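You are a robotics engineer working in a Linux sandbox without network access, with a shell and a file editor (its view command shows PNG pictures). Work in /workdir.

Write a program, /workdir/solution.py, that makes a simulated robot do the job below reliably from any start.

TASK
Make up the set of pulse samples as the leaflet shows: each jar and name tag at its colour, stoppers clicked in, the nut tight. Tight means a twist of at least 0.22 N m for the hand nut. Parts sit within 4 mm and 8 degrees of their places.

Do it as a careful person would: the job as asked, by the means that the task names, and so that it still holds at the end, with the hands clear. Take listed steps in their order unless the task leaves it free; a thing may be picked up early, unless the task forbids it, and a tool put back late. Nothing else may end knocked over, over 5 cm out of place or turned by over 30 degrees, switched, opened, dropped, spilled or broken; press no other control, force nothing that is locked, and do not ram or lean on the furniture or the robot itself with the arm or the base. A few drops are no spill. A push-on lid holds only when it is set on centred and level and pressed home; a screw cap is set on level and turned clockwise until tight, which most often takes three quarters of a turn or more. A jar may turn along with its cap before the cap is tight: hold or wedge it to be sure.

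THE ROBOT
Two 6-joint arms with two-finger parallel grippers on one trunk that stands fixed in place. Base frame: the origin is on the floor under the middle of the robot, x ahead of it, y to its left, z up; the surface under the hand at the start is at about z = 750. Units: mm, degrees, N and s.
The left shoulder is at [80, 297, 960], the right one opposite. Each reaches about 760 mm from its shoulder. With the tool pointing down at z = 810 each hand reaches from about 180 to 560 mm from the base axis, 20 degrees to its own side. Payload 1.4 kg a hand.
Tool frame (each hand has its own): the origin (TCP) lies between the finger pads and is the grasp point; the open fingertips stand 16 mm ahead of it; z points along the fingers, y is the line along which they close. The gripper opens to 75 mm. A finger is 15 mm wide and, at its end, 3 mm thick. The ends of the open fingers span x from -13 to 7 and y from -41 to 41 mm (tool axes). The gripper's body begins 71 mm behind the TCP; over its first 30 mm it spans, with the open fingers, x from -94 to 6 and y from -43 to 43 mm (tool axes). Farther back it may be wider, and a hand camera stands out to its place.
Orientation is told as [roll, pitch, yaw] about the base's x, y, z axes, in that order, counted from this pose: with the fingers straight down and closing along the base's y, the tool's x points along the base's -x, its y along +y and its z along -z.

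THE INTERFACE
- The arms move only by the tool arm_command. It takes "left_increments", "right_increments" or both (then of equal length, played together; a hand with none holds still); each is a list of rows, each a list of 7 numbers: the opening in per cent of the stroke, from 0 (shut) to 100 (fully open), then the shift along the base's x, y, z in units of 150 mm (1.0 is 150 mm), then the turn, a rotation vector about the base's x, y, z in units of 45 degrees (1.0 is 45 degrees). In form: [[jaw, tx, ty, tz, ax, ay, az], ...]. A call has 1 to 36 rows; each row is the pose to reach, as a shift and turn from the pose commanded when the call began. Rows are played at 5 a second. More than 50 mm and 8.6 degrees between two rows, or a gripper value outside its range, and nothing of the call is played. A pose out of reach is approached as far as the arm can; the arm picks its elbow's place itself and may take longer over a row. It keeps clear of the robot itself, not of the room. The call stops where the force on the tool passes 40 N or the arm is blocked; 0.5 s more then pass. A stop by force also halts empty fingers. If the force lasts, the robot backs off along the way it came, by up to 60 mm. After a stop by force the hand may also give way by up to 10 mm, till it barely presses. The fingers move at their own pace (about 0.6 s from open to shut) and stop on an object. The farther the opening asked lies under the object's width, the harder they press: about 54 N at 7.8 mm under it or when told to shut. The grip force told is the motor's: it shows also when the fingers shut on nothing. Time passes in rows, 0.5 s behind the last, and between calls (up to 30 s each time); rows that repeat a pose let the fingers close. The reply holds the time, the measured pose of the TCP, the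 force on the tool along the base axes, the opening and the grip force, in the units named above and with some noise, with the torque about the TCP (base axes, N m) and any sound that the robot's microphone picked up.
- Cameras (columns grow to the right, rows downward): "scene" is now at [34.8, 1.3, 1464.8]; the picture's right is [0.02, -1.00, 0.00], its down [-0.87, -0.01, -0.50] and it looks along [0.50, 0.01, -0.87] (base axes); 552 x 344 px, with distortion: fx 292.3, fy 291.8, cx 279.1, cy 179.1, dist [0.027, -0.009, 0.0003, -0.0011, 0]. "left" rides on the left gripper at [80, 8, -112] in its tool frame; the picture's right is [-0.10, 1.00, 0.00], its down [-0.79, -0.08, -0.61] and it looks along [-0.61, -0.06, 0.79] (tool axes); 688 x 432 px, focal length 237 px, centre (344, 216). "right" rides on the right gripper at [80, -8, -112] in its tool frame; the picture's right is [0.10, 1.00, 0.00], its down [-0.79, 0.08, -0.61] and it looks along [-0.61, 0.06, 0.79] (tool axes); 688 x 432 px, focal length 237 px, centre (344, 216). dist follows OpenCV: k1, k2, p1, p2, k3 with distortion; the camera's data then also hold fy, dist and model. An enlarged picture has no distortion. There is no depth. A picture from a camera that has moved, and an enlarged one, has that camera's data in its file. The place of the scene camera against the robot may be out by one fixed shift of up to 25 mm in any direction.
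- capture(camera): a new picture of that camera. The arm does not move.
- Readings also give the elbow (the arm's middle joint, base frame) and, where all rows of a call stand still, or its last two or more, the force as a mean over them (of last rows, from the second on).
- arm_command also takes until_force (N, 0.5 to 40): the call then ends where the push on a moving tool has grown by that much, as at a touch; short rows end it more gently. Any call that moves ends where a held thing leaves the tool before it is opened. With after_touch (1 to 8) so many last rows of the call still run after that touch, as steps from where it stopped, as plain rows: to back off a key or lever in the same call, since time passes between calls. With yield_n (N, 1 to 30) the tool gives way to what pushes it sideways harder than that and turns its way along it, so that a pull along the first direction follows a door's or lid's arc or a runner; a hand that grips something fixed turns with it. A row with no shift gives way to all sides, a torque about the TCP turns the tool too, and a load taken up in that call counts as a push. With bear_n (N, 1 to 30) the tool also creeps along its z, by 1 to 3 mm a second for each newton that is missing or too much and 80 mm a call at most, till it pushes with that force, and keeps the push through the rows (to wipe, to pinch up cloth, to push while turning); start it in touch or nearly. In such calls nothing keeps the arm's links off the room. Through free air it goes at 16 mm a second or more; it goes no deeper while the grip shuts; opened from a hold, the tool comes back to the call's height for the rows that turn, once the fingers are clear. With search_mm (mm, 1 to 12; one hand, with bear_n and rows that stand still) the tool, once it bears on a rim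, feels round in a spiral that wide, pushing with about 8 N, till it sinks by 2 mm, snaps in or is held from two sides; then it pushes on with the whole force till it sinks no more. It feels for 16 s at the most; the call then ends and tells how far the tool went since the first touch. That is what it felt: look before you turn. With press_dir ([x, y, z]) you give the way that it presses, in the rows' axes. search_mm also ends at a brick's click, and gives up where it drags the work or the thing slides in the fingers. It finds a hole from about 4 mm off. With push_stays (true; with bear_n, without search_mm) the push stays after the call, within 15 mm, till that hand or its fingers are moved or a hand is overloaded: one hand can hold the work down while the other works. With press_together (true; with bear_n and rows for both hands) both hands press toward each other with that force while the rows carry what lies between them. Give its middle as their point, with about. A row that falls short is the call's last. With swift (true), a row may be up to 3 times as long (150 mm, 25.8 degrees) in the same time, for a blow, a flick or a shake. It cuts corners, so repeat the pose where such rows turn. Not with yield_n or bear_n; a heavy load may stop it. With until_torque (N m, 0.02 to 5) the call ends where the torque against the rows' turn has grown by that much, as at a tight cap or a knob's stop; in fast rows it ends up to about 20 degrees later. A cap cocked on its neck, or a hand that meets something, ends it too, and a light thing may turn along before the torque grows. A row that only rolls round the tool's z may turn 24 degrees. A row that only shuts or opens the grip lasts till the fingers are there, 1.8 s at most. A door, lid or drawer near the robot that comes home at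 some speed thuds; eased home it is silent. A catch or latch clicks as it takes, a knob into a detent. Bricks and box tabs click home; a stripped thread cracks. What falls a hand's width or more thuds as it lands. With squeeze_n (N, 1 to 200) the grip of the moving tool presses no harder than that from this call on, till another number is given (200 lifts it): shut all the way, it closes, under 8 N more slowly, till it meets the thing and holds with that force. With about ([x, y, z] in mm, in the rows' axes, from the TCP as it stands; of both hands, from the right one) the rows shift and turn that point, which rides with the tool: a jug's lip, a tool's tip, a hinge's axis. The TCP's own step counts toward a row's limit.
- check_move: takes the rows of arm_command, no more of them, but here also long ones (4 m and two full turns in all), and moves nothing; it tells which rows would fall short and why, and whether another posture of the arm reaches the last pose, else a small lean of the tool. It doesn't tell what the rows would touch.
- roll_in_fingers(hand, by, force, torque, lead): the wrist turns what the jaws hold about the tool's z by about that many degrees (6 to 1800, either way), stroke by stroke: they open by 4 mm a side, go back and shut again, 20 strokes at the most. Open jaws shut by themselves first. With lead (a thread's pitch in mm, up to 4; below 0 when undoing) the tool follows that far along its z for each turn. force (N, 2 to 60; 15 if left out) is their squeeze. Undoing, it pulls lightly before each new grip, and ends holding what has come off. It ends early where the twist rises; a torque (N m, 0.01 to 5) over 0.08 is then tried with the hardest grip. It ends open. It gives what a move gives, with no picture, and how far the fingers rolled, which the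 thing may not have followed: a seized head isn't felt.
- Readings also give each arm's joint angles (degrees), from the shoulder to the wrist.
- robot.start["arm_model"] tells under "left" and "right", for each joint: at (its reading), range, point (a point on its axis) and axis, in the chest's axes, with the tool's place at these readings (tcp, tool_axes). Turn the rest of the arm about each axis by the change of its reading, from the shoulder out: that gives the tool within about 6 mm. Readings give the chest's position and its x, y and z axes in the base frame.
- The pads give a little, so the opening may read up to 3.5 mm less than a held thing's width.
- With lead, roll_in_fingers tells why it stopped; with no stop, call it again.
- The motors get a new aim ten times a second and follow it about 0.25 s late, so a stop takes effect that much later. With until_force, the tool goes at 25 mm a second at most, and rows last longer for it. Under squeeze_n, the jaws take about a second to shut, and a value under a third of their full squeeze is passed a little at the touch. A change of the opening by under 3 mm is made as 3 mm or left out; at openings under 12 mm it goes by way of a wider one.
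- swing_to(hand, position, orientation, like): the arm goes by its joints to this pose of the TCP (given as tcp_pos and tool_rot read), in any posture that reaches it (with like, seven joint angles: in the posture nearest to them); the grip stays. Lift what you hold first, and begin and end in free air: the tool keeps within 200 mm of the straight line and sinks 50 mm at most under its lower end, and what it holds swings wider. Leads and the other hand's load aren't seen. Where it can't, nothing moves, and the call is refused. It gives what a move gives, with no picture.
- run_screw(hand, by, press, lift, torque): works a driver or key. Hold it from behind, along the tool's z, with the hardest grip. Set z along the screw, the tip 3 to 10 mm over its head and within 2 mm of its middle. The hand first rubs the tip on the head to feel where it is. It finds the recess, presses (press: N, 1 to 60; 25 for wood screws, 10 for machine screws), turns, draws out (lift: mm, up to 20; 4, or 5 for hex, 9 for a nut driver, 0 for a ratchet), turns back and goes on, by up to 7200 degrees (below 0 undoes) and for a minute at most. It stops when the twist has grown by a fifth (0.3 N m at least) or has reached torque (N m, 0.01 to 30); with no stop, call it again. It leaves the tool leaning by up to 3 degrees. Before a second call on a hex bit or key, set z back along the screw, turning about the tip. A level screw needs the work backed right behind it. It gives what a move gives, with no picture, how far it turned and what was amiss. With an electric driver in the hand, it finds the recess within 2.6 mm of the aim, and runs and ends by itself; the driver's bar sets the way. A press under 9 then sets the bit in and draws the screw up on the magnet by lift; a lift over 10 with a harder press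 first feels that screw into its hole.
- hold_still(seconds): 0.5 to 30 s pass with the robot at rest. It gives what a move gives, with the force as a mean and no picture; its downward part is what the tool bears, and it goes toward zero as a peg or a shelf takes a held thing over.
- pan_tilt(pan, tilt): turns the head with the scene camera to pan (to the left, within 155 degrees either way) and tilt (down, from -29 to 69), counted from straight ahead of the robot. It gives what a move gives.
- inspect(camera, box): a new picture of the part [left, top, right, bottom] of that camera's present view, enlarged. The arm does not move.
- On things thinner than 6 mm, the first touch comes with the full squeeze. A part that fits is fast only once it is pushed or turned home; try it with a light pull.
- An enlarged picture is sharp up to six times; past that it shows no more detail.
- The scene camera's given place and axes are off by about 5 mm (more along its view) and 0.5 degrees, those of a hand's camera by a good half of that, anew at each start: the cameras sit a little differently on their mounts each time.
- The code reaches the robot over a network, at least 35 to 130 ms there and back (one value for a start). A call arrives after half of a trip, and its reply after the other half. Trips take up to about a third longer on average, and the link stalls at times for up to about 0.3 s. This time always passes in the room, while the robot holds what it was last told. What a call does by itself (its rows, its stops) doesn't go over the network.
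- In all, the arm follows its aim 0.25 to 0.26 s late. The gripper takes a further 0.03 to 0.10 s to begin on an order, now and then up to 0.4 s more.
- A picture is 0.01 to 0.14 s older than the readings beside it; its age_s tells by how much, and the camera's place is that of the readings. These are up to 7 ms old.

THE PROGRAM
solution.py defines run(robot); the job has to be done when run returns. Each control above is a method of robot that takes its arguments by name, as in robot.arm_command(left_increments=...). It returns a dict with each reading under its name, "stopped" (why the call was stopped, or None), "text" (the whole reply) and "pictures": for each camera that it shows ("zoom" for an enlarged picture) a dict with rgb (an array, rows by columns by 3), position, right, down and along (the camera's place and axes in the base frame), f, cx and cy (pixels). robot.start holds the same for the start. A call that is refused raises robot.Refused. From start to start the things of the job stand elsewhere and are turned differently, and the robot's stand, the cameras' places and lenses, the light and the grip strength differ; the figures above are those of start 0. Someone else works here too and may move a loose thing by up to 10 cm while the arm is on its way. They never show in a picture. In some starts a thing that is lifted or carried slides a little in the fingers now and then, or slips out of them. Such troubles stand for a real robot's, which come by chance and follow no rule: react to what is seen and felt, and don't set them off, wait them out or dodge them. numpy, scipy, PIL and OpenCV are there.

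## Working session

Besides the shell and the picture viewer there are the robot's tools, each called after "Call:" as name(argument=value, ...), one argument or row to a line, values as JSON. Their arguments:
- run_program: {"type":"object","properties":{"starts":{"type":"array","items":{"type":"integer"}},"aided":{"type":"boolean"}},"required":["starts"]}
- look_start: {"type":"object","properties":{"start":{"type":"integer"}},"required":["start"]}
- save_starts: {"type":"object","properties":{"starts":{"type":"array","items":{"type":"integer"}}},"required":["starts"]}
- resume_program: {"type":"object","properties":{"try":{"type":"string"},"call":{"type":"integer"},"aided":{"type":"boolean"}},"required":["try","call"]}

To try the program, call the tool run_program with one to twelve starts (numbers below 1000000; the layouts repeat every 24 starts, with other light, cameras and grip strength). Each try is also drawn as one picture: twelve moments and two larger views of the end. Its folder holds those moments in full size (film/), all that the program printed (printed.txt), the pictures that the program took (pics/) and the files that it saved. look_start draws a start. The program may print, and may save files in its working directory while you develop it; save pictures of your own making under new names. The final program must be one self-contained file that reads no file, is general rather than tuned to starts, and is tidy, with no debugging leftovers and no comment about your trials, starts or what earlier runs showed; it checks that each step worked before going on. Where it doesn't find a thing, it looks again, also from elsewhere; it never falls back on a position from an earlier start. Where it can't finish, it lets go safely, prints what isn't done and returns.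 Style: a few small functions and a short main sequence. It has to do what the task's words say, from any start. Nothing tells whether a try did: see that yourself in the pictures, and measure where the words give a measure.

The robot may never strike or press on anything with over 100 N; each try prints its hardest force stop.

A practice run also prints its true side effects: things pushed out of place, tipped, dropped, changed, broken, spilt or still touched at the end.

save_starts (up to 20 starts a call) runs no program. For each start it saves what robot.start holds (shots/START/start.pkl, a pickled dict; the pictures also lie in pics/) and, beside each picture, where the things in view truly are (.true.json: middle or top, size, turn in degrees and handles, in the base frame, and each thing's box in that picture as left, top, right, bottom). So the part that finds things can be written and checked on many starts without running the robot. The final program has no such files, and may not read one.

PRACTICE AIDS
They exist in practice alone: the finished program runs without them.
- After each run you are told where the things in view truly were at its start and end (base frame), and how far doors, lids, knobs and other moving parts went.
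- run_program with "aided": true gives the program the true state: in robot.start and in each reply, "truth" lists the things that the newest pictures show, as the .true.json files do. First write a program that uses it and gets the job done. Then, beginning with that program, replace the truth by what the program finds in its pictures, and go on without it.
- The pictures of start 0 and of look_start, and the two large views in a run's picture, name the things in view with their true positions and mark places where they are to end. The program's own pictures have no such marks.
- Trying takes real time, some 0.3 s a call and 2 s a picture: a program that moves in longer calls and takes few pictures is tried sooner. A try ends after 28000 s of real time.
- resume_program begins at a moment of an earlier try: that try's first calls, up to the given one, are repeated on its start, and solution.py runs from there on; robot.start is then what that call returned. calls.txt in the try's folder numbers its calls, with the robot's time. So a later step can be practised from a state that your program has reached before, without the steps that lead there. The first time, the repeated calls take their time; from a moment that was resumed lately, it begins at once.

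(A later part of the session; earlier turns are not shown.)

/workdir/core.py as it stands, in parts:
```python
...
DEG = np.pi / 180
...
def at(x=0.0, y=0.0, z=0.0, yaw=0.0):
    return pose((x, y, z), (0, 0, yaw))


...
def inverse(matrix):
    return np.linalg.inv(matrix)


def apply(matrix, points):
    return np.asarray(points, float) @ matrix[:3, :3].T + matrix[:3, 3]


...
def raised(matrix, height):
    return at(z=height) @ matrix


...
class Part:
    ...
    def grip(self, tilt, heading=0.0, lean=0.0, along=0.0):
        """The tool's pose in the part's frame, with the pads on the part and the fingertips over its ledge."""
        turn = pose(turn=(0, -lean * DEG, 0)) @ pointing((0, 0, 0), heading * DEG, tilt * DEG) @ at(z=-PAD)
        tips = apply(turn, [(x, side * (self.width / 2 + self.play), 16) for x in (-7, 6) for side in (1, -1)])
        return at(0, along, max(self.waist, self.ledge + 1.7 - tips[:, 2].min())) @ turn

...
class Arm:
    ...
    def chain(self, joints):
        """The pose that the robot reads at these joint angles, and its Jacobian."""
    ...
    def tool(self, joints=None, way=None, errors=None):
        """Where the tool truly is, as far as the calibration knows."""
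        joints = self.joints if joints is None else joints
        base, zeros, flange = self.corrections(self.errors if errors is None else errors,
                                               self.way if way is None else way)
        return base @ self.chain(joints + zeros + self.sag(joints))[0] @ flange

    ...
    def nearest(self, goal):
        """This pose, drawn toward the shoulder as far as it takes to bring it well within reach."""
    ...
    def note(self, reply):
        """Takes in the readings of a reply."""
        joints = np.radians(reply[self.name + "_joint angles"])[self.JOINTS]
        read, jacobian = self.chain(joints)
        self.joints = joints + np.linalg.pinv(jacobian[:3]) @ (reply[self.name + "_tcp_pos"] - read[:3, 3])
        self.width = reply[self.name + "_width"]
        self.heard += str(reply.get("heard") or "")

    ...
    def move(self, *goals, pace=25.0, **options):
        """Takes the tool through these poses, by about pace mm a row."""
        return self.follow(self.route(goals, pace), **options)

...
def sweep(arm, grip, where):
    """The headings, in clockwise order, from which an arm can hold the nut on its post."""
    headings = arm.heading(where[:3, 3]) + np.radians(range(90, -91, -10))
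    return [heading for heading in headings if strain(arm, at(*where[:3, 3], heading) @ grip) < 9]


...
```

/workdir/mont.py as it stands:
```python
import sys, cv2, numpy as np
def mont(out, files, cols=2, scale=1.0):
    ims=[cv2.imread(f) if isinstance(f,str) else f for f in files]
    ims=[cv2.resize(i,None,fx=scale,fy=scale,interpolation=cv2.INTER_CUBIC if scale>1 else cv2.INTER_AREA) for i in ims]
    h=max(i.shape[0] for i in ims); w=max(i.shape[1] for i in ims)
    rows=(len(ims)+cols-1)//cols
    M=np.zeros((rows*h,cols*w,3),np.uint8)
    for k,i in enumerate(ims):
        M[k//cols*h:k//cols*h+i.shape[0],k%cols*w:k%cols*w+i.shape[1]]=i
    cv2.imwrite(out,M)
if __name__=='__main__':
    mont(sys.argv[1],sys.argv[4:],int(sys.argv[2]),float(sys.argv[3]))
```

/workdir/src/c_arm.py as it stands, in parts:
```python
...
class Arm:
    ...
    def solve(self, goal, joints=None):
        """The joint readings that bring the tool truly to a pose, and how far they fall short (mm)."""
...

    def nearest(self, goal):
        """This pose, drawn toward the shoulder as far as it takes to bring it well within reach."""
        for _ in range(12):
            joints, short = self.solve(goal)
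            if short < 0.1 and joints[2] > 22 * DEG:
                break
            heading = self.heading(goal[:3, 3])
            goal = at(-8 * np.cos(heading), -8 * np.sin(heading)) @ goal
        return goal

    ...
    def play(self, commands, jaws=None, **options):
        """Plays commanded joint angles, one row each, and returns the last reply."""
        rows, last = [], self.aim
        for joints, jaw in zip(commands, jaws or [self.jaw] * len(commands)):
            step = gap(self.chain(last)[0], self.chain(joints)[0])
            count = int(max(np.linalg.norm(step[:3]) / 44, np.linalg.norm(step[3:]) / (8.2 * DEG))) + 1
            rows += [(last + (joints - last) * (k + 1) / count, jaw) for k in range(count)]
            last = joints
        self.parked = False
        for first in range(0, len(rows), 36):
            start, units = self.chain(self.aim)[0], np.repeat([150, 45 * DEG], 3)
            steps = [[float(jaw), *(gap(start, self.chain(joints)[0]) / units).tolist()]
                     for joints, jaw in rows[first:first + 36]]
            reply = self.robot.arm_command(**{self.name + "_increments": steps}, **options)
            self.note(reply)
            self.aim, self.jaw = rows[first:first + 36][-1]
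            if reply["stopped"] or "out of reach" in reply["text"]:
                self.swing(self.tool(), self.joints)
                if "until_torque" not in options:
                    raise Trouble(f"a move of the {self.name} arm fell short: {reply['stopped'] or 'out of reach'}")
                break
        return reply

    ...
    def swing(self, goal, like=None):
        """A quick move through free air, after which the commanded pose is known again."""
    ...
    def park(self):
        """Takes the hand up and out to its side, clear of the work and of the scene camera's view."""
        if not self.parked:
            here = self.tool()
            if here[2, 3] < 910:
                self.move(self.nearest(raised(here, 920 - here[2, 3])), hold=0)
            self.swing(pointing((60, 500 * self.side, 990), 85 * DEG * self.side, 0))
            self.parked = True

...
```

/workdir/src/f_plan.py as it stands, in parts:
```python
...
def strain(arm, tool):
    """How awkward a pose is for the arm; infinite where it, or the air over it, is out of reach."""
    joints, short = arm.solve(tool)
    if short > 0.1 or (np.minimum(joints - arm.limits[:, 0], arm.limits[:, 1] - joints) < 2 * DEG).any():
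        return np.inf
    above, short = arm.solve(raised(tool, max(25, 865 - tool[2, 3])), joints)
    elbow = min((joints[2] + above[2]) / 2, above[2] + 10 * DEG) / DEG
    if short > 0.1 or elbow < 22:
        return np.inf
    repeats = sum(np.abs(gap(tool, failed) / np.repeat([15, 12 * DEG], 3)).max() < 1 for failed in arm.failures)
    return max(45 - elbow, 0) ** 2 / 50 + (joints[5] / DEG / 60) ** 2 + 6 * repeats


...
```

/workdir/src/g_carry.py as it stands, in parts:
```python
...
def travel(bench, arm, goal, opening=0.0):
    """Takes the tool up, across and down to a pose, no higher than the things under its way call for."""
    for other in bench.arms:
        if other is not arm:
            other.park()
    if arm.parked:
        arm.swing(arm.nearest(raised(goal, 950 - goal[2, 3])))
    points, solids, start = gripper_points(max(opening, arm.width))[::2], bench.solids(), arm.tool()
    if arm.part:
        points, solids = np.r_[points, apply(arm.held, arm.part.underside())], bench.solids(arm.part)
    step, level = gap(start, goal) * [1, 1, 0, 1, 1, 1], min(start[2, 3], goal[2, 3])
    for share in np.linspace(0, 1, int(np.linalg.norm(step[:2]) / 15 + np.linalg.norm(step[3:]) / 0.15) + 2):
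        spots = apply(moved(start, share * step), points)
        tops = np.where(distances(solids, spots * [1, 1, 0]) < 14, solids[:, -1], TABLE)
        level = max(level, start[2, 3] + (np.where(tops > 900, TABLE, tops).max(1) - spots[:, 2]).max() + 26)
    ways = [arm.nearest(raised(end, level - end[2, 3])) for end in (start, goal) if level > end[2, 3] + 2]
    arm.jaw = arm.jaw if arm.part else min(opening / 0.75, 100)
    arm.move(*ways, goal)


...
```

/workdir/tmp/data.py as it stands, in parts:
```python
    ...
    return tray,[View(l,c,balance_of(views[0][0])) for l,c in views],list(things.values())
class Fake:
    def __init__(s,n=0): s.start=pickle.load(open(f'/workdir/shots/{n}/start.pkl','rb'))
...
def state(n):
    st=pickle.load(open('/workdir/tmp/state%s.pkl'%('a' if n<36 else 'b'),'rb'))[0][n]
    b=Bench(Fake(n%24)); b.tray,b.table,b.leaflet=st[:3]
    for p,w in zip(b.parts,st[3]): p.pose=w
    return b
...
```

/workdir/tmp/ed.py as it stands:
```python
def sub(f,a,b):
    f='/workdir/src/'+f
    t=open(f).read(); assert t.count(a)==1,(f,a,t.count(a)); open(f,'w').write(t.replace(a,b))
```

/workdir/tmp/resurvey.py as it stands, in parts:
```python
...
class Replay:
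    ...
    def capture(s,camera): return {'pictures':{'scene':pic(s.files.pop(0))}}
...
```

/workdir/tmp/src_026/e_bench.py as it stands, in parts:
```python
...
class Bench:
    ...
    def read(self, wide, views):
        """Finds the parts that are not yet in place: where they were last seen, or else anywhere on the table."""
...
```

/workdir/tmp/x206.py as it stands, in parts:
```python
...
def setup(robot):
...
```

Call:
resume_program(
  try="035_start206",
  call=194,
  aided=true,
)

```text
start 206: the program crashed; ended at 398 s after 4 calls; force stops 0; side effects: sample yellow is still touched; picture: runs/045_start206/film.png
truly, at the start (base frame, mm): black sample jar middle [523.0, 353.0, 781.0], turned 178.0 degrees; black name tag middle [553.0, 35.0, 772.0], turned -85.0 degrees; red sample jar middle [401.0, 264.0, 781.0], turned 145.0 degrees; red name tag middle [533.0, -248.0, 772.0], turned -98.0 degrees; green sample jar middle [572.0, 283.0, 781.0], turned 166.0 degrees; green name tag middle [548.0, 101.0, 772.0], turned -85.0 degrees; yellow sample jar middle [604.0, 495.0, 781.0], turned 165.0 degrees; yellow name tag middle [543.0, 166.0, 772.0], turned -85.0 degrees; white sample jar middle [281.0, 294.0, 781.0], turned 68.0 degrees; white name tag middle [552.0, -117.0, 772.0], turned -98.0 degrees; orange sample jar middle [376.0, 336.0, 781.0], turned -178.0 degrees; orange name tag middle [543.0, -183.0, 772.0], turned -98.0 degrees; keeper bar middle [619.0, 3.0, 769.0], turned -90.0 degrees; small stopper middle [330.0, -325.0, 765.0], turned 122.0 degrees; small stopper middle [304.0, -521.0, 765.0], turned -43.0 degrees; small stopper middle [441.0, -317.0, 765.0], turned -25.0 degrees
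truly, at the end (base frame, mm): black sample jar middle [461.0, 162.0, 789.0], turned 167.0 degrees; black name tag middle [553.0, 35.0, 772.0], turned -85.0 degrees; red sample jar middle [461.0, 95.0, 789.0], turned 124.0 degrees; red name tag middle [533.0, -248.0, 772.0], turned -98.0 degrees; green sample jar middle [461.0, 30.0, 789.0], turned 90.0 degrees; green name tag middle [548.0, 101.0, 772.0], turned -85.0 degrees; yellow sample jar middle [427.0, 210.0, 823.0], turned 130.0 degrees; yellow name tag middle [543.0, 166.0, 772.0], turned -85.0 degrees; white sample jar middle [459.0, -136.0, 789.0], turned 50.0 degrees; white name tag middle [552.0, -117.0, 772.0], turned -98.0 degrees; orange sample jar middle [459.0, -203.0, 789.0], turned 86.0 degrees; orange name tag middle [543.0, -183.0, 772.0], turned -98.0 degrees; keeper bar middle [619.0, 3.0, 769.0], turned -90.0 degrees; small stopper middle [330.0, -325.0, 765.0], turned 122.0 degrees; small stopper middle [304.0, -521.0, 765.0], turned -43.0 degrees; small stopper middle [441.0, -317.0, 765.0], turned -25.0 degrees
stopped in row 20 (left hand): the arm was blocked; the commanded pose is now the measured one 398.3 [509.2, 195.9, 913.8] [13.1, 31.0, 0.0, 80.6, 45.0, 89.4, -2.3]
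real 12s calls 201
Traceback (most recent call last):
  File "/workdir/dev.py", line 54, in run
    try: job(robot)
         ~~~^^^^^^^
  File "/workdir/tmp/x206.py", line 61, in run
    travel(b,arm,g)
    ~~~~~~^^^^^^^^^
  File "/workdir/core.py", line 1271, in travel
    arm.move(*ways, goal)
    ~~~~~~~~^^^^^^^^^^^^^
  File "/workdir/core.py", line 809, in move
    return self.follow(self.route(goals, pace), **options)
           ~~~~~~~~~~~^^^^^^^^^^^^^^^^^^^^^^^^^^^^^^^^^^^^
  File "/workdir/core.py", line 784, in follow
    reply = self.play(commands + commands[-1:] * hold, **options)
  File "/workdir/tmp/x206.py", line 57, in pieces
    print(p['position'],p['along'],[t['middle'] for t in r.get('truth',[]) if 'yellow sample' in str(t.get('name'))])
                                    ~^^^^^^^^^^
KeyError: 'middle'
```

```bash
cd /workdir && sed -i "s/t\['middle'\]/t['centre']/" tmp/x206.py
```

```text
(no output)
```

Call:
resume_program(
  try="035_start206",
  call=194,
  aided=true,
)

```text
start 206: the program ran to its end; ended at 400 s after 20 calls; force stops 0; side effects: sample yellow is still touched; picture: runs/046_start206/film.png
truly, at the start (base frame, mm): black sample jar middle [523.0, 353.0, 781.0], turned 178.0 degrees; black name tag middle [553.0, 35.0, 772.0], turned -85.0 degrees; red sample jar middle [401.0, 264.0, 781.0], turned 145.0 degrees; red name tag middle [533.0, -248.0, 772.0], turned -98.0 degrees; green sample jar middle [572.0, 283.0, 781.0], turned 166.0 degrees; green name tag middle [548.0, 101.0, 772.0], turned -85.0 degrees; yellow sample jar middle [604.0, 495.0, 781.0], turned 165.0 degrees; yellow name tag middle [543.0, 166.0, 772.0], turned -85.0 degrees; white sample jar middle [281.0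, 294.0, 781.0], turned 68.0 degrees; white name tag middle [552.0, -117.0, 772.0], turned -98.0 degrees; orange sample jar middle [376.0, 336.0, 781.0], turned -178.0 degrees; orange name tag middle [543.0, -183.0, 772.0], turned -98.0 degrees; keeper bar middle [619.0, 3.0, 769.0], turned -90.0 degrees; small stopper middle [330.0, -325.0, 765.0], turned 122.0 degrees; small stopper middle [304.0, -521.0, 765.0], turned -43.0 degrees; small stopper middle [441.0, -317.0, 765.0], turned -25.0 degrees
truly, at the end (base frame, mm): black sample jar middle [461.0, 162.0, 789.0], turned 167.0 degrees; black name tag middle [553.0, 35.0, 772.0], turned -85.0 degrees; red sample jar middle [461.0, 95.0, 789.0], turned 124.0 degrees; red name tag middle [533.0, -248.0, 772.0], turned -98.0 degrees; green sample jar middle [461.0, 30.0, 789.0], turned 90.0 degrees; green name tag middle [548.0, 101.0, 772.0], turned -85.0 degrees; yellow sample jar middle [482.0, 196.0, 870.0], turned 131.0 degrees; yellow name tag middle [543.0, 166.0, 772.0], turned -85.0 degrees; white sample jar middle [459.0, -136.0, 789.0], turned 50.0 degrees; white name tag middle [552.0, -117.0, 772.0], turned -98.0 degrees; orange sample jar middle [459.0, -203.0, 789.0], turned 86.0 degrees; orange name tag middle [543.0, -183.0, 772.0], turned -98.0 degrees; keeper bar middle [619.0, 3.0, 769.0], turned -90.0 degrees; small stopper middle [330.0, -325.0, 765.0], turned 122.0 degrees; small stopper middle [304.0, -521.0, 765.0], turned -43.0 degrees; small stopper middle [441.0, -317.0, 765.0], turned -25.0 degrees
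stopped in row 20 (left hand): the arm was blocked; the commanded pose is now the measured one 398.3 [509.0, 195.9, 914.2] [13.1, 31.0, 0.0, 80.4, 45.2, 89.4, -2.2]
[396.9 234.8 983.8] [ 0.82 -0.29 -0.49] [[414.0, 213.0, 814.0]]
[396.9 234.9 983.8] [ 0.82 -0.29 -0.49] [[415.0, 213.0, 816.0]]
[396.9 235.1 984.4] [ 0.82 -0.29 -0.49] [[417.0, 212.0, 818.0]]
[396.5 234.9 985. ] [ 0.82 -0.29 -0.49] [[419.0, 212.0, 820.0]]
[396.4 234.9 985.1] [ 0.82 -0.29 -0.49] [[422.0, 211.0, 821.0]]
[396.2 235.2 985.4] [ 0.82 -0.29 -0.49] [[424.0, 210.0, 823.0]]
[396.1 235.2 985.4] [ 0.82 -0.29 -0.49] [[426.0, 210.0, 824.0]]
[396.  235.2 985.3] [ 0.82 -0.29 -0.49] [[428.0, 209.0, 826.0]]
[395.9 235.2 985.3] [ 0.82 -0.29 -0.49] [[430.0, 209.0, 828.0]]
[395.8 235.2 985.2] [ 0.82 -0.29 -0.49] [[433.0, 208.0, 829.0]]
[395.7 235.2 985.2] [ 0.82 -0.29 -0.5 ] [[435.0, 208.0, 831.0]]
[395.7 235.2 985.3] [ 0.82 -0.29 -0.5 ] [[437.0, 207.0, 833.0]]
[395.7 235.2 985.3] [ 0.82 -0.29 -0.49] [[439.0, 207.0, 834.0]]
[395.7 235.2 985.3] [ 0.82 -0.29 -0.5 ] [[442.0, 206.0, 836.0]]
[395.6 235.3 985.2] [ 0.82 -0.29 -0.5 ] [[444.0, 205.0, 838.0]]
[395.6 235.2 985.2] [ 0.82 -0.29 -0.5 ] [[446.0, 205.0, 839.0]]
400.4
real 24s calls 217
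```

```bash
cd /workdir && cat >> tmp/x206.py <<'E'
def jar(robot):
    r=robot.capture(camera='left')
    return np.array([t['centre'] for t in r.get('truth',[]) if 'yellow sample' in str(t.get('name'))][0])
def raw(robot,arm,commands):
    start, units = arm.chain(arm.aim)[0], np.repeat([150, 45 * DEG], 3)
    steps = [[0.0, *(gap(start, arm.chain(j)[0]) / units).tolist()] for j in commands]
    r=robot.arm_command(left_increments=steps); arm.note(r); arm.aim=commands[-1]
    if r['stopped']: arm.aim=arm.joints
    return r
def study(cases):
    @guarded
    def run(robot):
        b,arm,g=setup(robot)
        arm.move(arm.nearest(raised(arm.tool(),100)),pace=8); arm.note(robot.hold_still(seconds=4))
        held=apply(inverse(arm.tool()),jar(robot))
        def dev_(): return (jar(robot)-apply(arm.tool(),held)).round()
        def line(a,z,n): return [a+(z-a)*(k+1)/n for k in range(n)]
        for q0,q1,n in cases:
            q0,q1=np.radians(q0),np.radians(q1)
            m=int(np.abs(q0-arm.aim).max()/(2*DEG))+2
            pts=line(arm.aim,q0,m)
            for i in range(0,m,36): raw(robot,arm,pts[i:i+36])
            d0=dev_(); arm.note(robot.hold_still(seconds=4)); d1=dev_()
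            t=robot.hold_still(seconds=0.5)['time']
            r=raw(robot,arm,line(q0,q1,n)); d2=dev_(); j=(arm.joints/DEG).round(1)
            arm.note(robot.hold_still(seconds=4)); d3=dev_()
            print((q0/DEG).round(),(q1/DEG).round(),n,'| arrive',d0,'rest',d1,'| after',d2,'rest',d3,'extra',round(r['time']-t-0.2*n-0.6,1),'blocked' if r['stopped'] else '')
    return run
E
cat > solution.py <<'E'
import sys; sys.path.insert(0,'/workdir/tmp')
from x206 import study
run=study([([-19,55,21,74,90,0],[-19,24,77,48,90,0],8),
([-19,55,21,74,90,0],[-19,24,77,48,90,0],20),
([-19,48,35,67,90,0],[-19,24,77,48,90,0],6),
([-19,48,35,67,90,0],[-19,24,77,48,90,0],14),
([-19,24,77,48,90,0],[-19,48,35,67,90,0],6),
([-19,24,77,48,90,0],[20,24,77,48,90,0],12),
([20,24,77,48,90,0],[-19,24,77,48,90,0],12),
([-19,24,77,48,90,0],[-19,0,120,30,90,0],8),
])
E
```

```text
(no output)
```

Call:
resume_program(
  try="035_start206",
  call=194,
  aided=true,
)

```text
start 206: the program ran to its end; ended at 534 s after 77 calls; force stops 0; side effects: sample yellow is still touched; picture: runs/047_start206/film.png
truly, at the start (base frame, mm): black sample jar middle [523.0, 353.0, 781.0], turned 178.0 degrees; black name tag middle [553.0, 35.0, 772.0], turned -85.0 degrees; red sample jar middle [401.0, 264.0, 781.0], turned 145.0 degrees; red name tag middle [533.0, -248.0, 772.0], turned -98.0 degrees; green sample jar middle [572.0, 283.0, 781.0], turned 166.0 degrees; green name tag middle [548.0, 101.0, 772.0], turned -85.0 degrees; yellow sample jar middle [604.0, 495.0, 781.0], turned 165.0 degrees; yellow name tag middle [543.0, 166.0, 772.0], turned -85.0 degrees; white sample jar middle [281.0, 294.0, 781.0], turned 68.0 degrees; white name tag middle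 [552.0, -117.0, 772.0], turned -98.0 degrees; orange sample jar middle [376.0, 336.0, 781.0], turned -178.0 degrees; orange name tag middle [543.0, -183.0, 772.0], turned -98.0 degrees; keeper bar middle [619.0, 3.0, 769.0], turned -90.0 degrees; small stopper middle [330.0, -325.0, 765.0], turned 122.0 degrees; small stopper middle [304.0, -521.0, 765.0], turned -43.0 degrees; small stopper middle [441.0, -317.0, 765.0], turned -25.0 degrees
truly, at the end (base frame, mm): black sample jar middle [461.0, 162.0, 789.0], turned 167.0 degrees; black name tag middle [553.0, 35.0, 772.0], turned -85.0 degrees; red sample jar middle [461.0, 95.0, 789.0], turned 124.0 degrees; red name tag middle [533.0, -248.0, 772.0], turned -98.0 degrees; green sample jar middle [461.0, 30.0, 789.0], turned 90.0 degrees; green name tag middle [548.0, 101.0, 772.0], turned -85.0 degrees; yellow sample jar middle [399.0, 424.0, 923.0], turned 166.0 degrees; yellow name tag middle [543.0, 166.0, 772.0], turned -85.0 degrees; white sample jar middle [459.0, -136.0, 789.0], turned 50.0 degrees; white name tag middle [552.0, -117.0, 772.0], turned -98.0 degrees; orange sample jar middle [459.0, -203.0, 789.0], turned 86.0 degrees; orange name tag middle [543.0, -183.0, 772.0], turned -98.0 degrees; keeper bar middle [619.0, 3.0, 769.0], turned -90.0 degrees; small stopper middle [330.0, -325.0, 765.0], turned 122.0 degrees; small stopper middle [304.0, -521.0, 765.0], turned -43.0 degrees; small stopper middle [441.0, -317.0, 765.0], turned -25.0 degrees
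[-19.  55.  21.  74.  90.   0.] [-19.  24.  77.  48.  90.   0.] 8 | arrive [ 8.  3. -3.] rest [10.  4.  3.] | after [-39. -12. -79.] rest [30. 13. 15.] extra 0.4 blocked
[-19.  55.  21.  74.  90.   0.] [-19.  24.  77.  48.  90.   0.] 20 | arrive [38. 15. 43.] rest [37. 14. 21.] | after [31. 13. 15.] rest [30. 13. 15.] extra 0.0 
[-19.  48.  35.  67.  90.   0.] [-19.  24.  77.  48.  90.   0.] 6 | arrive [27. 11. 23.] rest [22. 10. 13.] | after [ -3.   0. -37.] rest [30. 12. 14.] extra 0.0 
[-19.  48.  35.  67.  90.   0.] [-19.  24.  77.  48.  90.   0.] 14 | arrive [27. 12. 26.] rest [22. 10. 12.] | after [27. 11.  9.] rest [29. 13. 14.] extra 0.0 
[-19.  24.  77.  48.  90.   0.] [-19.  48.  35.  67.  90.   0.] 6 | arrive [29. 13. 14.] rest [30. 12. 14.] | after [38. 16. 50.] rest [23. 10. 10.] extra -0.1 
[-19.  24.  77.  48.  90.   0.] [20. 24. 77. 48. 90.  0.] 12 | arrive [31. 13. 15.] rest [31. 13. 15.] | after [ 27. -10.  16.] rest [28. -9. 16.] extra -0.1 
[20. 24. 77. 48. 90.  0.] [-19.  24.  77.  48.  90.   0.] 12 | arrive [ 27. -10.  15.] rest [28. -9. 15.] | after [29. 16. 15.] rest [29. 14. 16.] extra -0.0 
[-19.  24.  77.  48.  90.   0.] [-19.   0. 120.  30.  90.   0.] 8 | arrive [29. 14. 16.] rest [29. 15. 16.] | after [30. 15. 15.] rest [29. 15. 15.] extra 0.0 
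real 167s calls 274
```

```bash
cd /workdir && cat >> tmp/x206.py <<'E'
def elbow(e): return np.radians([-19,24+(77-e)*0.55,e,48+(77-e)*0.45,90,0])
def study2(cases):
    @guarded
    def run(robot):
        b,arm,g=setup(robot)
        def go(e0,e1,rate):
            n=int(abs(e1-e0)/rate)+1
            pts=[elbow(e0+(e1-e0)*(k+1)/n) for k in range(n)]
            for i in range(0,n,36): r=raw(robot,arm,pts[i:i+36])
            return 'B' if r['stopped'] else ''
        arm.move(arm.nearest(raised(arm.tool(),100)),pace=8)
        raw(robot,arm,[arm.aim+(elbow(77)-arm.aim)*(k+1)/30 for k in range(30)]); arm.note(robot.hold_still(seconds=8))
        held=apply(inverse(arm.tool()),jar(robot))
        def dev_():
            d=apply(at(yaw=-19*DEG),jar(robot)-apply(arm.tool(),held)); return f'({d[0]:.0f},{d[2]:.0f})'
        e=77
        for e1,rate,waits in cases:
            s=go(e,e1,rate)+dev_()
            for w in waits: arm.note(robot.hold_still(seconds=w)); s+=' '+dev_()
            print(e,'->',e1,'rate',rate,'read',round(arm.joints[2]/DEG),s); e=e1
    return run
E
cat > solution.py <<'E'
import sys; sys.path.insert(0,'/workdir/tmp')
from x206 import study2
W=(0.5,2,4)
run=study2([(60,5,(2,)),(77,5,(2,)),(50,5,W),(62,5,(2,)),(77,3,()),(42,5,W),(54,5,W),(77,3,()),(42,2.5,W),(54,2.5,(2,)),(35,2,W),(45,2,W),(28,2,W),(38,2,W),(22,1.5,W+(8,)),(32,1.5,W),(45,2,W)])
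E
```

```text
(no output)
```

Call:
resume_program(
  try="035_start206",
  call=194,
  aided=true,
)

```text
start 206: the program ran to its end; ended at 558 s after 116 calls; force stops 0; side effects: sample yellow is still touched; picture: runs/048_start206/film.png
truly, at the start (base frame, mm): black sample jar middle [523.0, 353.0, 781.0], turned 178.0 degrees; black name tag middle [553.0, 35.0, 772.0], turned -85.0 degrees; red sample jar middle [401.0, 264.0, 781.0], turned 145.0 degrees; red name tag middle [533.0, -248.0, 772.0], turned -98.0 degrees; green sample jar middle [572.0, 283.0, 781.0], turned 166.0 degrees; green name tag middle [548.0, 101.0, 772.0], turned -85.0 degrees; yellow sample jar middle [604.0, 495.0, 781.0], turned 165.0 degrees; yellow name tag middle [543.0, 166.0, 772.0], turned -85.0 degrees; white sample jar middle [281.0, 294.0, 781.0], turned 68.0 degrees; white name tag middle [552.0, -117.0, 772.0], turned -98.0 degrees; orange sample jar middle [376.0, 336.0, 781.0], turned -178.0 degrees; orange name tag middle [543.0, -183.0, 772.0], turned -98.0 degrees; keeper bar middle [619.0, 3.0, 769.0], turned -90.0 degrees; small stopper middle [330.0, -325.0, 765.0], turned 122.0 degrees; small stopper middle [304.0, -521.0, 765.0], turned -43.0 degrees; small stopper middle [441.0, -317.0, 765.0], turned -25.0 degrees
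truly, at the end (base frame, mm): black sample jar middle [461.0, 162.0, 789.0], turned 167.0 degrees; black name tag middle [553.0, 35.0, 772.0], turned -85.0 degrees; red sample jar middle [461.0, 95.0, 789.0], turned 124.0 degrees; red name tag middle [533.0, -248.0, 772.0], turned -98.0 degrees; green sample jar middle [461.0, 30.0, 789.0], turned 90.0 degrees; green name tag middle [548.0, 101.0, 772.0], turned -85.0 degrees; yellow sample jar middle [566.0, 484.0, 994.0], turned 165.0 degrees; yellow name tag middle [543.0, 166.0, 772.0], turned -85.0 degrees; white sample jar middle [459.0, -136.0, 789.0], turned 50.0 degrees; white name tag middle [552.0, -117.0, 772.0], turned -98.0 degrees; orange sample jar middle [459.0, -203.0, 789.0], turned 86.0 degrees; orange name tag middle [543.0, -183.0, 772.0], turned -98.0 degrees; keeper bar middle [619.0, 3.0, 769.0], turned -90.0 degrees; small stopper middle [330.0, -325.0, 765.0], turned 122.0 degrees; small stopper middle [304.0, -521.0, 765.0], turned -43.0 degrees; small stopper middle [441.0, -317.0, 765.0], turned -25.0 degrees
77 -> 60 rate 5 read 62 (-1,0) (-1,0)
60 -> 77 rate 5 read 76 (1,0) (0,1)
77 -> 50 rate 5 read 52 (-2,-1) (-2,-1) (-2,-0) (-1,-0)
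50 -> 62 rate 5 read 62 (1,3) (-0,1)
62 -> 77 rate 3 read 76 (1,1)
77 -> 42 rate 5 read 44 (-3,-1) (-2,-1) (-2,-1) (-2,-1)
42 -> 54 rate 5 read 54 (-0,2) (-0,-0) (-0,-0) (-0,-0)
54 -> 77 rate 3 read 76 (1,1)
77 -> 42 rate 2.5 read 43 (-3,-2) (-3,-2) (-3,-2) (-3,-1)
42 -> 54 rate 2.5 read 53 (-0,1) (-1,-1)
54 -> 35 rate 2 read 36 (-6,-3) (-6,-3) (-6,-3) (-5,-3)
35 -> 45 rate 2 read 44 (-2,-0) (-2,-0) (-1,-1) (-1,-1)
45 -> 28 rate 2 read 28 (-3,12) (-10,-6) (-10,-5) (-10,-5)
28 -> 38 rate 2 read 39 (-10,-15) (-5,-2) (-5,-2) (-4,-2)
38 -> 22 rate 1.5 read 23 (1,33) (-18,-12) (-18,-11) (-18,-11) (-19,-11)
22 -> 32 rate 1.5 read 34 (-26,-43) (-8,-4) (-7,-4) (-7,-4)
32 -> 45 rate 2 read 45 (-1,-1) (-1,-1) (-1,-1) (-2,-1)
real 249s calls 313
```

```bash
cd /workdir
cat tmp/ed.py; cd tmp; python3 - <<'E'
from ed import sub
sub('c_arm.py','''    def nearest(self, goal):
        """This pose, drawn toward the shoulder as far as it takes to bring it well within reach."""
        for _ in range(12):
            joints, short = self.solve(goal)
            if short < 0.1 and joints[2] > 22 * DEG:
''','''    def nearest(self, goal, bend=30):
        """This pose, drawn toward the shoulder as far as it takes to bend the elbow by so many degrees."""
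        for _ in range(20):
            joints, short = self.solve(goal)
            if short < 0.1 and joints[2] > bend * DEG:
''')
sub('c_arm.py','''        """Plays commanded joint angles, one row each, and returns the last reply."""
''','''        """Plays commanded joint angles, one row each, and returns the last reply.

        The straighter the elbow, the slower it has to move for the tool to stay where it is read.
        """
''')
sub('c_arm.py','''            count = int(max(np.linalg.norm(step[:3]) / 44, np.linalg.norm(step[3:]) / (8.2 * DEG))) + 1
''','''            count = int(max(np.linalg.norm(step[:3]) / 44, np.linalg.norm(step[3:]) / (8.2 * DEG),
                            abs(joints[2] - last[2]) / (joints[2] * last[2]) * 12)) + 1
''')
sub('c_arm.py','''self.move(self.nearest(raised(here, 920 - here[2, 3])), hold=0)''','''self.move(self.nearest(raised(here, 920 - here[2, 3]), 50), hold=0)''')
sub('g_carry.py','''arm.swing(arm.nearest(raised(goal, 950 - goal[2, 3])))''','''arm.swing(arm.nearest(raised(goal, 950 - goal[2, 3]), 55))''')
E
python3 -c "
import numpy as np
for e in (22,28,35,45,60): print(e, np.degrees(np.radians(e)**2/12))"; cat p1.txt
```

```text
def sub(f,a,b):
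    f='/workdir/src/'+f
    t=open(f).read(); assert t.count(a)==1,(f,a,t.count(a)); open(f,'w').write(t.replace(a,b))
22 0.7039494649710462
28 1.1402817779696286
35 1.7816902780775445
45 2.9452431127404313
60 5.235987755982988
24 r L15|o L15 R15|w L20[e109,42]|g L15|b L15|y L35 L15|s R15|s R15|s R15|s R25|s R15 L15|s R30 L15|b L15|r R15 L15|g L20(6,3)|y L20(6,3)|w R20|o R15|k L24 lean14 y133 tab2.7|h L44 L15 23s
25 r L15|w L15[e127,39]|o L25[e133,40]|b L15|g L15|y L30|s R15|s R15|s R15[e121,35]|s R30[e115,37]|s R20 L15|s R35 L15|b L15|r R20 L15|g L20(6,3)|y L20(6,3)|w L25|o R25|k L24 lean14 y133 tab2.7|h L35 L15 20s
26 w L20|r L15|g L15|y L15|b L15|o L15 R15|s R15|s R15|s R15|s R25|s R15 L15|s R15 L15|b L15|r R15 L15|g L20(6,3)|y L20(6,3)|w R20[e39,101]|o R15|k L24 lean14 y133 tab2.7|h L15 13s
27 r L15|o L15 R15|w L25|g L15|b L15|y L25|s R15|s R15|s R15|s R20[e72,27]|s R35|s R40 L15|b L25|r R15 L20|g L20(6,3)|y L20(6,3)|w R20|o R15|k R36 lean20 y-149 tab0.9|h L15 19s
28 r L15|w L15|b L15|o L15|g L15|y L30|s R15|s R15|s R25|s R15 L15|s R15 L15|s R25 L15|b L15|r R15 L15|g L20(6,3)|y L20(6,3)|w L20|o R25|k L24[e42,104] lean14 y0 tab2.9|h L40 L15 21s
29 r L0|o L15 R15|w L25[e126,35]|g L15|b L15|y L20|s R15|s R15|s R15|s R20|s R25[e49,33]|s R30 L15|b L25|r R20[e72,39]|g L20(6,3)|y L20(6,3)|w R20|o R15|k L24 lean14 y149 tab2.7|h L15 17s
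30 r L15|w L25|o L15 R15|g L15|b L15|y L35 L15|s R15|s R15|s R15|s R20[e75,40]|s R35|s R55 L15|b L20|r R30|g L20(6,3)|y L20(6,3)|w R20[e39,104]|o R15|k R33 lean14 y-133 tab2.2|h L40 R15 29s
31 o L15 R15|r L15|w L15 R15|g L15|y L15 R15|b L15[e42,82]|s R15|s R15|s R15|s R15|s R20[e58,35]|s R44 L15|b R30|r R15|g L20(6,3)|y L25|w R15|o R15|k R24 lean14 y-149 tab2.5|h L20[e74,23] 23s
32 w L15|r L15|b L15|o L25|g L15|y L20|s R15|s R15|s R15|s R30|s R30 L15|s R44[e39,140] L15|b L15|r R15 L15|g L20(6,3)|y L20(6,3)|w R25|o R15|k R17 lean14 y-149 tab3.4|h L25 L15 24s
33 w L15 R15|r L15|b L15|o L15 R15|g L15|y L25|s R15|s R15|s R15|s R20|s R25[e80,30]|s R20 L15|b L20[e41,110]|r R20[e69,39]|g L20(6,3)|y L20(6,3)|w R20[e40,106]|o R15|k L33 lean14 y149 tab2.0|h L15[e59,35] 17s
34 r L15|w L20[e135,37]|g L15|o L15 R15|b L15|y L30|s R15|s R15|s R15|s R25|s R35|s R35 L15|b L15|r R15 L15[e41,104]|g L20(6,3)|y L20(6,3)|w R25|o R20|k L20 lean17 y149 tab2.0|h L15 21s
35 r L15|w L15|o L15[e100,41]|g L15|b L15|y L20|s R15|s R15|s R20[e122,26]|s R15 L15|s R15 L15|s R25 L15|b L15|r R20 L15|g L20(6,3)|y L20(6,3)|w L20[e41,88]|o R30|k L33[e42,107] lean14 y149 tab2.2|h L25 L15 18s
36 o L15 R15|w R20|r L15|y L15 R15|g L15|b L15|s R15 R15|s R15|s R15|s R15|s R15[e57,31]|s R30|b R25|r R15|g L25|y L30|w R15[e41,108]|o R15|k R33[e40,103] lean14 y-25 tab2.5|h L52[e37,148] R15 21s
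37 r L15|o L15 R15|w L15 R15|y L15 R15|g L15|b L15|s R15|s R15|s R15|s R15|s R15[e78,38]|s R44 L15|b R25|r R15|g L20(6,3)|y L25[e81,41]|w R15|o R15|k R15 lean11 y0 tab4.8|h L30 R15 20s
38 w L15 R15|o L15 R15|r L15|b L15|g L15|y L30|s R15|s R15|s R15|s R20|s R25[e116,28]|s R20 L15|b L25|r R25|g L20(6,3)|y L20(6,3)|w R20|o R15|k L24 lean14 y133 tab2.6|h L25 R15 19s
39 r L15|w L15|b L15|o L15|y L25|g L25|s R15|s L15|s R25|s R15 L15|s R15 L15|s R20[e42,114] L15|b L15|r R25 L15|g L25|y L20(6,3)|w L20|o L25[e40,79]|k L24 lean14 y0 tab2.9|h L15 14s
40 w L25|r L15|o L15 R15|g L15|y L15|b L25|s R15|s R15|s R15|s R20[e105,36]|s R15 L15|s R30 L15|b L20|r R30|g L20(6,3)|y L20(6,3)|w R20|o R15|k L17 lean14 y149 tab3.5|h L15 15s
41 r L15|w L15 R15|o L15 R15|y L20|g L15|b L15|s R15|s R15|s R15|s R20|s R25[e61,35]|s R44 L15|b L25[e41,116]|r R20[e77,42]|g L20(6,3)|y L20(6,3)|w R15|o R15|k R34[e41,110] lean17 y-149 tab1.0|h L25 R15 24s
42 o L15 R15|r L5|g L15|w L30|b L15|y L20|s R15|s R15|s R15|s R15|s R25|s R25 L15|b L15|r R20|g L20(6,3)|y L20(6,3)|w R15|o R15|k L17 lean14 y149 tab3.5|h L15 16s
43 r L15|w L25|o L15 R15|b L15|g L15|y L15|s R15|s R15|s R15|s R25|s R25 L15|s R48 L15|b L20|r R15 L20|g L20(6,3)|y L20(6,3)|w R20|o R15|k L24 lean14 y149 tab2.7|h L35 L15 24s
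44 r L15|o L15 R15|g L15|w L30|b L15|y L20|s R15|s R15|s R15|s R15[e72,31]|s R25[e51,33]|s R48 L15|b L20|r R20[e71,40]|g L20(6,3)|y L20(6,3)|w R15|o R15|k R33 lean14 y-133 tab2.3|h L20 20s
45 r L15|g L15|o L15 R15|w L15 R15|b L15|y L25|s R15|s R15|s R15|s R15|s R20|s R44[e41,140] L15|b R25|r R15|g L20(6,3)|y L20(6,3)|w R15|o R15|k R32 lean11 y0 tab3.3|h L15[e81,20] 19s
46 r L15|o L25|w L15|g L15|y L15|b L20|s R15|s R15|s R15|s R25[e127,27]|s R15 L15|s R52 L15|b L15|r R15 L15|g L20(6,3)|y L20(6,3)|w R20[e40,96]|o R15|k L24 lean14 y133 tab2.6|h L35 L15 17s
47 r L15|w L20[e120,37]|o L15 R15|g L15|b L15|y L15|s R15|s R15|s R15|s R20[e123,40]|s R30[e120,39]|s R15 L15|b L20|r R30|g L20(6,3)|y L20(6,3)|w R20|o R15|k L17 lean14 y149 tab3.4|h L35 L15 17s
```

```bash
cd /workdir/tmp && cat > sweeptest.py <<'E'
from data import *
for n in map(int,sys.argv[1:]):
    b=state(n); w=b.tray@b.nut.home; g=b.nut.grip(15); out=[]
    for arm in b.arms:
        h=sweep(arm,g,w)
        e=[round(arm.solve(at(*w[:3,3],x)@g)[0][2]/DEG) for x in h]
        out.append((arm.name,len(h),e[:1],max(e,default=0),e[-1:]))
    print(n,b.tray[:2,3].round(),out)
E
cd .. && ./build.sh && cd tmp && python3 sweeptest.py $(seq 24 47) > s_old.txt; python3 - <<'E'
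from ed import sub
sub('f_plan.py','max(45 - elbow, 0) ** 2 / 50','max(50 - elbow, 0) ** 2 / 20')
E
cd .. && ./build.sh && cd tmp && python3 sweeptest.py $(seq 24 47) > s_new.txt; paste -d'\n' s_old.txt s_new.txt; (python3 plantest.py $(seq 24 35) > p2a.txt & python3 plantest.py $(seq 36 47) > p2b.txt; wait); cat p2a.txt p2b.txt
```

```text
Traceback (most recent call last):
  File "/workdir/tmp/sweeptest.py", line 3, in <module>
    b=state(n); w=b.tray@b.nut.home; g=b.nut.grip(15); out=[]
  File "/workdir/tmp/data.py", line 34, in state
    b=Bench(Fake(n%24)); b.tray,b.table,b.leaflet=st[:3]
  File "/workdir/core.py", line 1073, in __init__
    self.setbacks = (Trouble, robot.Refused, ValueError, IndexError, cv2.error)
                              ^^^^^^^^^^^^^
AttributeError: 'Fake' object has no attribute 'Refused'
Traceback (most recent call last):
  File "/workdir/tmp/sweeptest.py", line 3, in <module>
    b=state(n); w=b.tray@b.nut.home; g=b.nut.grip(15); out=[]
  File "/workdir/tmp/data.py", line 34, in state
    b=Bench(Fake(n%24)); b.tray,b.table,b.leaflet=st[:3]
  File "/workdir/core.py", line 1073, in __init__
    self.setbacks = (Trouble, robot.Refused, ValueError, IndexError, cv2.error)
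                              ^^^^^^^^^^^^^
AttributeError: 'Fake' object has no attribute 'Refused'
Traceback (most recent call last):
  File "/workdir/tmp/plantest.py", line 4, in <module>
    b=state(n); t0=time.time(); out=[]
  File "/workdir/tmp/data.py", line 34, in state
    b=Bench(Fake(n%24)); b.tray,b.table,b.leaflet=st[:3]
  File "/workdir/core.py", line 1073, in __init__
    self.setbacks = (Trouble, robot.Refused, ValueError, IndexError, cv2.error)
                              ^^^^^^^^^^^^^
AttributeError: 'Fake' object has no attribute 'Refused'
Traceback (most recent call last):
  File "/workdir/tmp/plantest.py", line 4, in <module>
    b=state(n); t0=time.time(); out=[]
  File "/workdir/tmp/data.py", line 34, in state
    b=Bench(Fake(n%24)); b.tray,b.table,b.leaflet=st[:3]
  File "/workdir/core.py", line 1073, in __init__
    self.setbacks = (Trouble, robot.Refused, ValueError, IndexError, cv2.error)
                              ^^^^^^^^^^^^^
AttributeError: 'Fake' object has no attribute 'Refused'
```

```bash
cd /workdir/tmp && sed -i 's/^class Fake:/class Fake:\n    Refused=KeyError/' data.py && grep -n -A4 "class Fake" data.py; python3 sweeptest.py $(seq 24 47) > s_new.txt; cat s_new.txt; (python3 plantest.py $(seq 24 35) > p2a.txt & python3 plantest.py $(seq 36 47) > p2b.txt; wait); cat p2a.txt p2b.txt
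```

```text
15:class Fake:
16-    Refused=KeyError
17-    def __init__(s,n=0): s.start=pickle.load(open(f'/workdir/shots/{n}/start.pkl','rb'))
18-def overlay(view,part,where,held=False,size=260,mm=50,text=''):
19-    im=view.lens['rgb'][...,::-1].copy()
24 [463.  41.] [('left', 19, [55], 68, [56]), ('right', 0, [], 0, [])]
25 [470.  77.] [('left', 19, [63], 73, [63]), ('right', 0, [], 0, [])]
26 [457.  39.] [('left', 19, [58], 70, [58]), ('right', 3, [41], 42, [41])]
27 [467.  25.] [('left', 19, [48], 62, [48]), ('right', 4, [42], 42, [41])]
28 [458. 138.] [('left', 19, [79], 87, [79]), ('right', 0, [], 0, [])]
29 [460.  -7.] [('left', 15, [44], 55, [44]), ('right', 19, [44], 59, [44])]
30 [460.  16.] [('left', 19, [48], 62, [48]), ('right', 13, [42], 51, [42])]
31 [475. -60.] [('left', 0, [], 0, []), ('right', 19, [55], 67, [55])]
32 [457.  74.] [('left', 19, [67], 77, [67]), ('right', 0, [], 0, [])]
33 [472. -15.] [('left', 7, [42], 44, [42]), ('right', 17, [43], 56, [43])]
34 [467.  35.] [('left', 19, [52], 65, [52]), ('right', 0, [], 0, [])]
35 [460. 133.] [('left', 19, [77], 86, [77]), ('right', 0, [], 0, [])]
36 [467. -80.] [('left', 0, [], 0, []), ('right', 19, [64], 75, [64])]
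37 [457. -77.] [('left', 0, [], 0, []), ('right', 19, [68], 78, [68])]
38 [464.  -5.] [('left', 15, [42], 53, [42]), ('right', 17, [43], 56, [43])]
39 [461. 143.] [('left', 19, [78], 87, [78]), ('right', 0, [], 0, [])]
40 [463.  20.] [('left', 19, [48], 62, [48]), ('right', 9, [43], 48, [43])]
41 [469. -18.] [('left', 7, [42], 45, [42]), ('right', 17, [47], 59, [46])]
42 [454. -14.] [('left', 15, [44], 55, [44]), ('right', 19, [50], 64, [50])]
43 [469.  28.] [('left', 19, [48], 62, [48]), ('right', 0, [], 0, [])]
44 [466. -13.] [('left', 11, [42], 49, [42]), ('right', 17, [46], 58, [45])]
45 [443. -62.] [('left', 0, [], 0, []), ('right', 19, [70], 80, [70])]
46 [456.  68.] [('left', 19, [66], 76, [66]), ('right', 0, [], 0, [])]
47 [455.  23.] [('left', 19, [53], 66, [54]), ('right', 11, [44], 50, [44])]
24 r L15|o L15 R15|w L25|g L15|b L15|y L35 L15|s R15|s R15|s R15|s R25|s R15 L15|s R30 L15|b L15|r R15 L15|g L20(6,3)|y L20(6,3)|w R25|o R15|k L24 lean14 y149 tab2.7|h L44 L15 26s
25 r L15|w L20|o L30|b L15|g L15|y L30|s R15|s R15|s R20|s R15 L15|s R20 L15|s R40 L15|b L15|r R20 L15|g L20(6,3)|y L20(6,3)|w L25|o R25|k L24 lean14 y149 tab2.7|h L35 L15 23s
26 w L20|r L15|g L15|y L15|b L15|o L15 R15|s R15|s R15|s R15|s R25|s R15 L15|s R15 L15|b L15|r R15 L15|g L20(6,3)|y L20(6,3)|w R25|o R20|k L24 lean14 y149 tab2.7|h L15 14s
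27 r L15|o L15 R15|w L25|g L15|b L15|y L25|s R15|s R15|s R15|s R25|s R35|s R40 L15|b L25|r R15 L20|g L20(6,3)|y L20(6,3)|w R25|o R15|k R37 lean23 y-149 tab0.8|h L15 19s
28 r L15|w L15|b L15|o L20|g L15|y L30|s R15|s R15|s R25|s R15 L15|s R15 L15|s R30 L15|b L15|r R15 L15|g L20(6,3)|y L20(6,3)|w L25|o R25|k L33 lean14 y0 tab2.4|h L40 L15 20s
29 r L0|o L15 R15|w L30|g L15|b L15|y L20|s R15|s R15|s R15|s R20|s R30|s R30 L15|b L25|r R25|g L20(6,3)|y L20(6,3)|w R20|o R15|k L33 lean14 y149 tab2.2|h L15 15s
30 r L15|w L25|o L15 R15|g L15|b L15|y L35 R15|s R15|s R15|s R15|s R20[e75,40]|s R35|s R55 L15|b L20|r R30|g L20(6,3)|y L20(6,3)|w R25|o R15|k R33 lean14 y-149 tab2.2|h L44 L15 25s
31 o L15 R15|r L15|w L15 R15|g L15|y L15 R15|b L20|s R15|s R15|s R15|s R15|s R25|s R48 L15|b R30|r R15|g L25|y L25|w R15|o R15|k R24 lean14 y-149 tab2.5|h L15 R15 24s
32 w L15|r L15|b L15|o L25|g L15|y L20|s R15|s R15|s R15|s R30|s R30 L15|s R48 L15|b L15|r R15 L15|g L20(6,3)|y L20(6,3)|w R25|o R20|k R24 lean14 y-149 tab2.7|h L25 L15 22s
33 w L15 R15|r L15|b L15|o L15 R15|g L15|y L25|s R15|s R15|s R15|s R20|s R30|s R20 L15|b L25|r R25|g L20(6,3)|y L20(6,3)|w R20[e40,106]|o R20|k L33 lean14 y149 tab2.0|h L15[e59,35] 17s
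34 r L15|w L25|g L15|o L15 R15|b L15|y L30|s R15|s R15|s R15|s R25|s R35|s R40 L15|b L15|r R15 L20|g L20(6,3)|y L20(6,3)|w R25|o R20|k L26 lean17 y149 tab1.2|h L15 21s
35 r L15|w L15|o L20|g L15|b L20|y L20|s R15|s R15|s R25|s R15 L15|s R15 L15|s R25 L15|b L15|r R20 L15|g L20(6,3)|y L20(6,3)|w L25|o R30|k L26 lean17 y149 tab1.4|h L25 L15 19s
36 o L15 R15|w R20|r L15|y L15 R15|g L20|b L20|s R15 R15|s R15|s R15|s R15|s R20|s R30|b R25|r R15|g L25|y L30|w R20|o R15|k R34 lean17 y0 tab1.3|h L55 R15 23s
37 r L15|o L15 R15|w L15 R15|y L15 R15|g L15|b L15|s R15|s R15|s R15|s R15|s R20|s R44 L15|b R25|r R15|g L20(6,3)|y L30|w R15|o R15|k R17 lean14 y0 tab3.4|h L30 R15 23s
38 w L15 R15|o L15 R15|r L15|b L15|g L15|y L30|s R15|s R15|s R15|s R20|s R30|s R20 L15|b L25|r R25|g L20(6,3)|y L20(6,3)|w R20|o R15|k L24 lean14 y149 tab2.6|h L25 R15 22s
39 r L15|w L15|b L15|o L15|y L25|g L25|s R15|s L15|s R25|s R15 L15|s R15 L15|s R25 L15|b L15|r R25 L15|g L25|y L20(6,3)|w L20|o L30|k L33 lean14 y0 tab2.4|h L15 14s
40 w L25|r L15|o L15 R15|g L15|y L15|b L25|s R15|s R15|s R15|s R25|s R15 L15|s R30 L15|b L20|r R15 L20|g L20(6,3)|y L20(6,3)|w R25|o R15|k L24 lean14 y149 tab2.8|h L15 16s
41 r L15|w L15 R15|o L15 R15|y L25|g L15|b L15|s R15|s R15|s R15|s R20|s R30|s R44 L15|b L25[e41,116]|r R25|g L20(6,3)|y L20(6,3)|w R15|o R15|k R36 lean20 y-149 tab0.9|h L30 R15 22s
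42 o L15 R15|r L5|g L15|w L30|b L15|y L20|s R15|s R15|s R15|s R15|s R25|s R25 L15|b L15|r R20|g L20(6,3)|y L20(6,3)|w R20|o R15|k L24 lean14 y149 tab2.8|h L15 14s
43 r L15|w L25|o L15 R15|b L15|g L15|y L20|s R15|s R15|s R15|s R25|s R25 L15|s R48 L15|b L20|r R15 L20|g L20(6,3)|y L20(6,3)|w R25|o R15|k L33 lean14 y133 tab2.2|h L35 L15 21s
44 r L15|o L15 R15|g L15|w L15 R15|b L15|y L20|s R15|s R15|s R15|s R20|s R30|s R48 L15|b L20|r R25|g L20(6,3)|y L20(6,3)|w R15|o R15|k R26 lean17 y-149 tab1.6|h L20 22s
45 r L15|g L15|o L15 R15|w L15 R15|b L15|y L25|s R15|s R15|s R15|s R15|s R20|s R48 L15|b R25|r R15|g L20(6,3)|y L20(6,3)|w R15|o R15|k R33 lean14 y0 tab2.0|h L20 18s
46 r L15|o L25|w L20|g L15|y L15|b L20|s R15|s R15|s R15|s R30|s R15 L15|s R52 L15|b L15|r R15 L15|g L20(6,3)|y L20(6,3)|w R25|o R15|k L24 lean14 y149 tab2.6|h L40 L15 18s
47 r L15|w L25|o L15 R15|g L15|b L15|y L20|s R15|s R15|s R15|s R20[e123,40]|s R15 L15|s R20 L15|b L20|r R15 L20|g L20(6,3)|y L20(6,3)|w R20|o R15|k L24 lean14 y133 tab2.7|h L35 L15 18s
```

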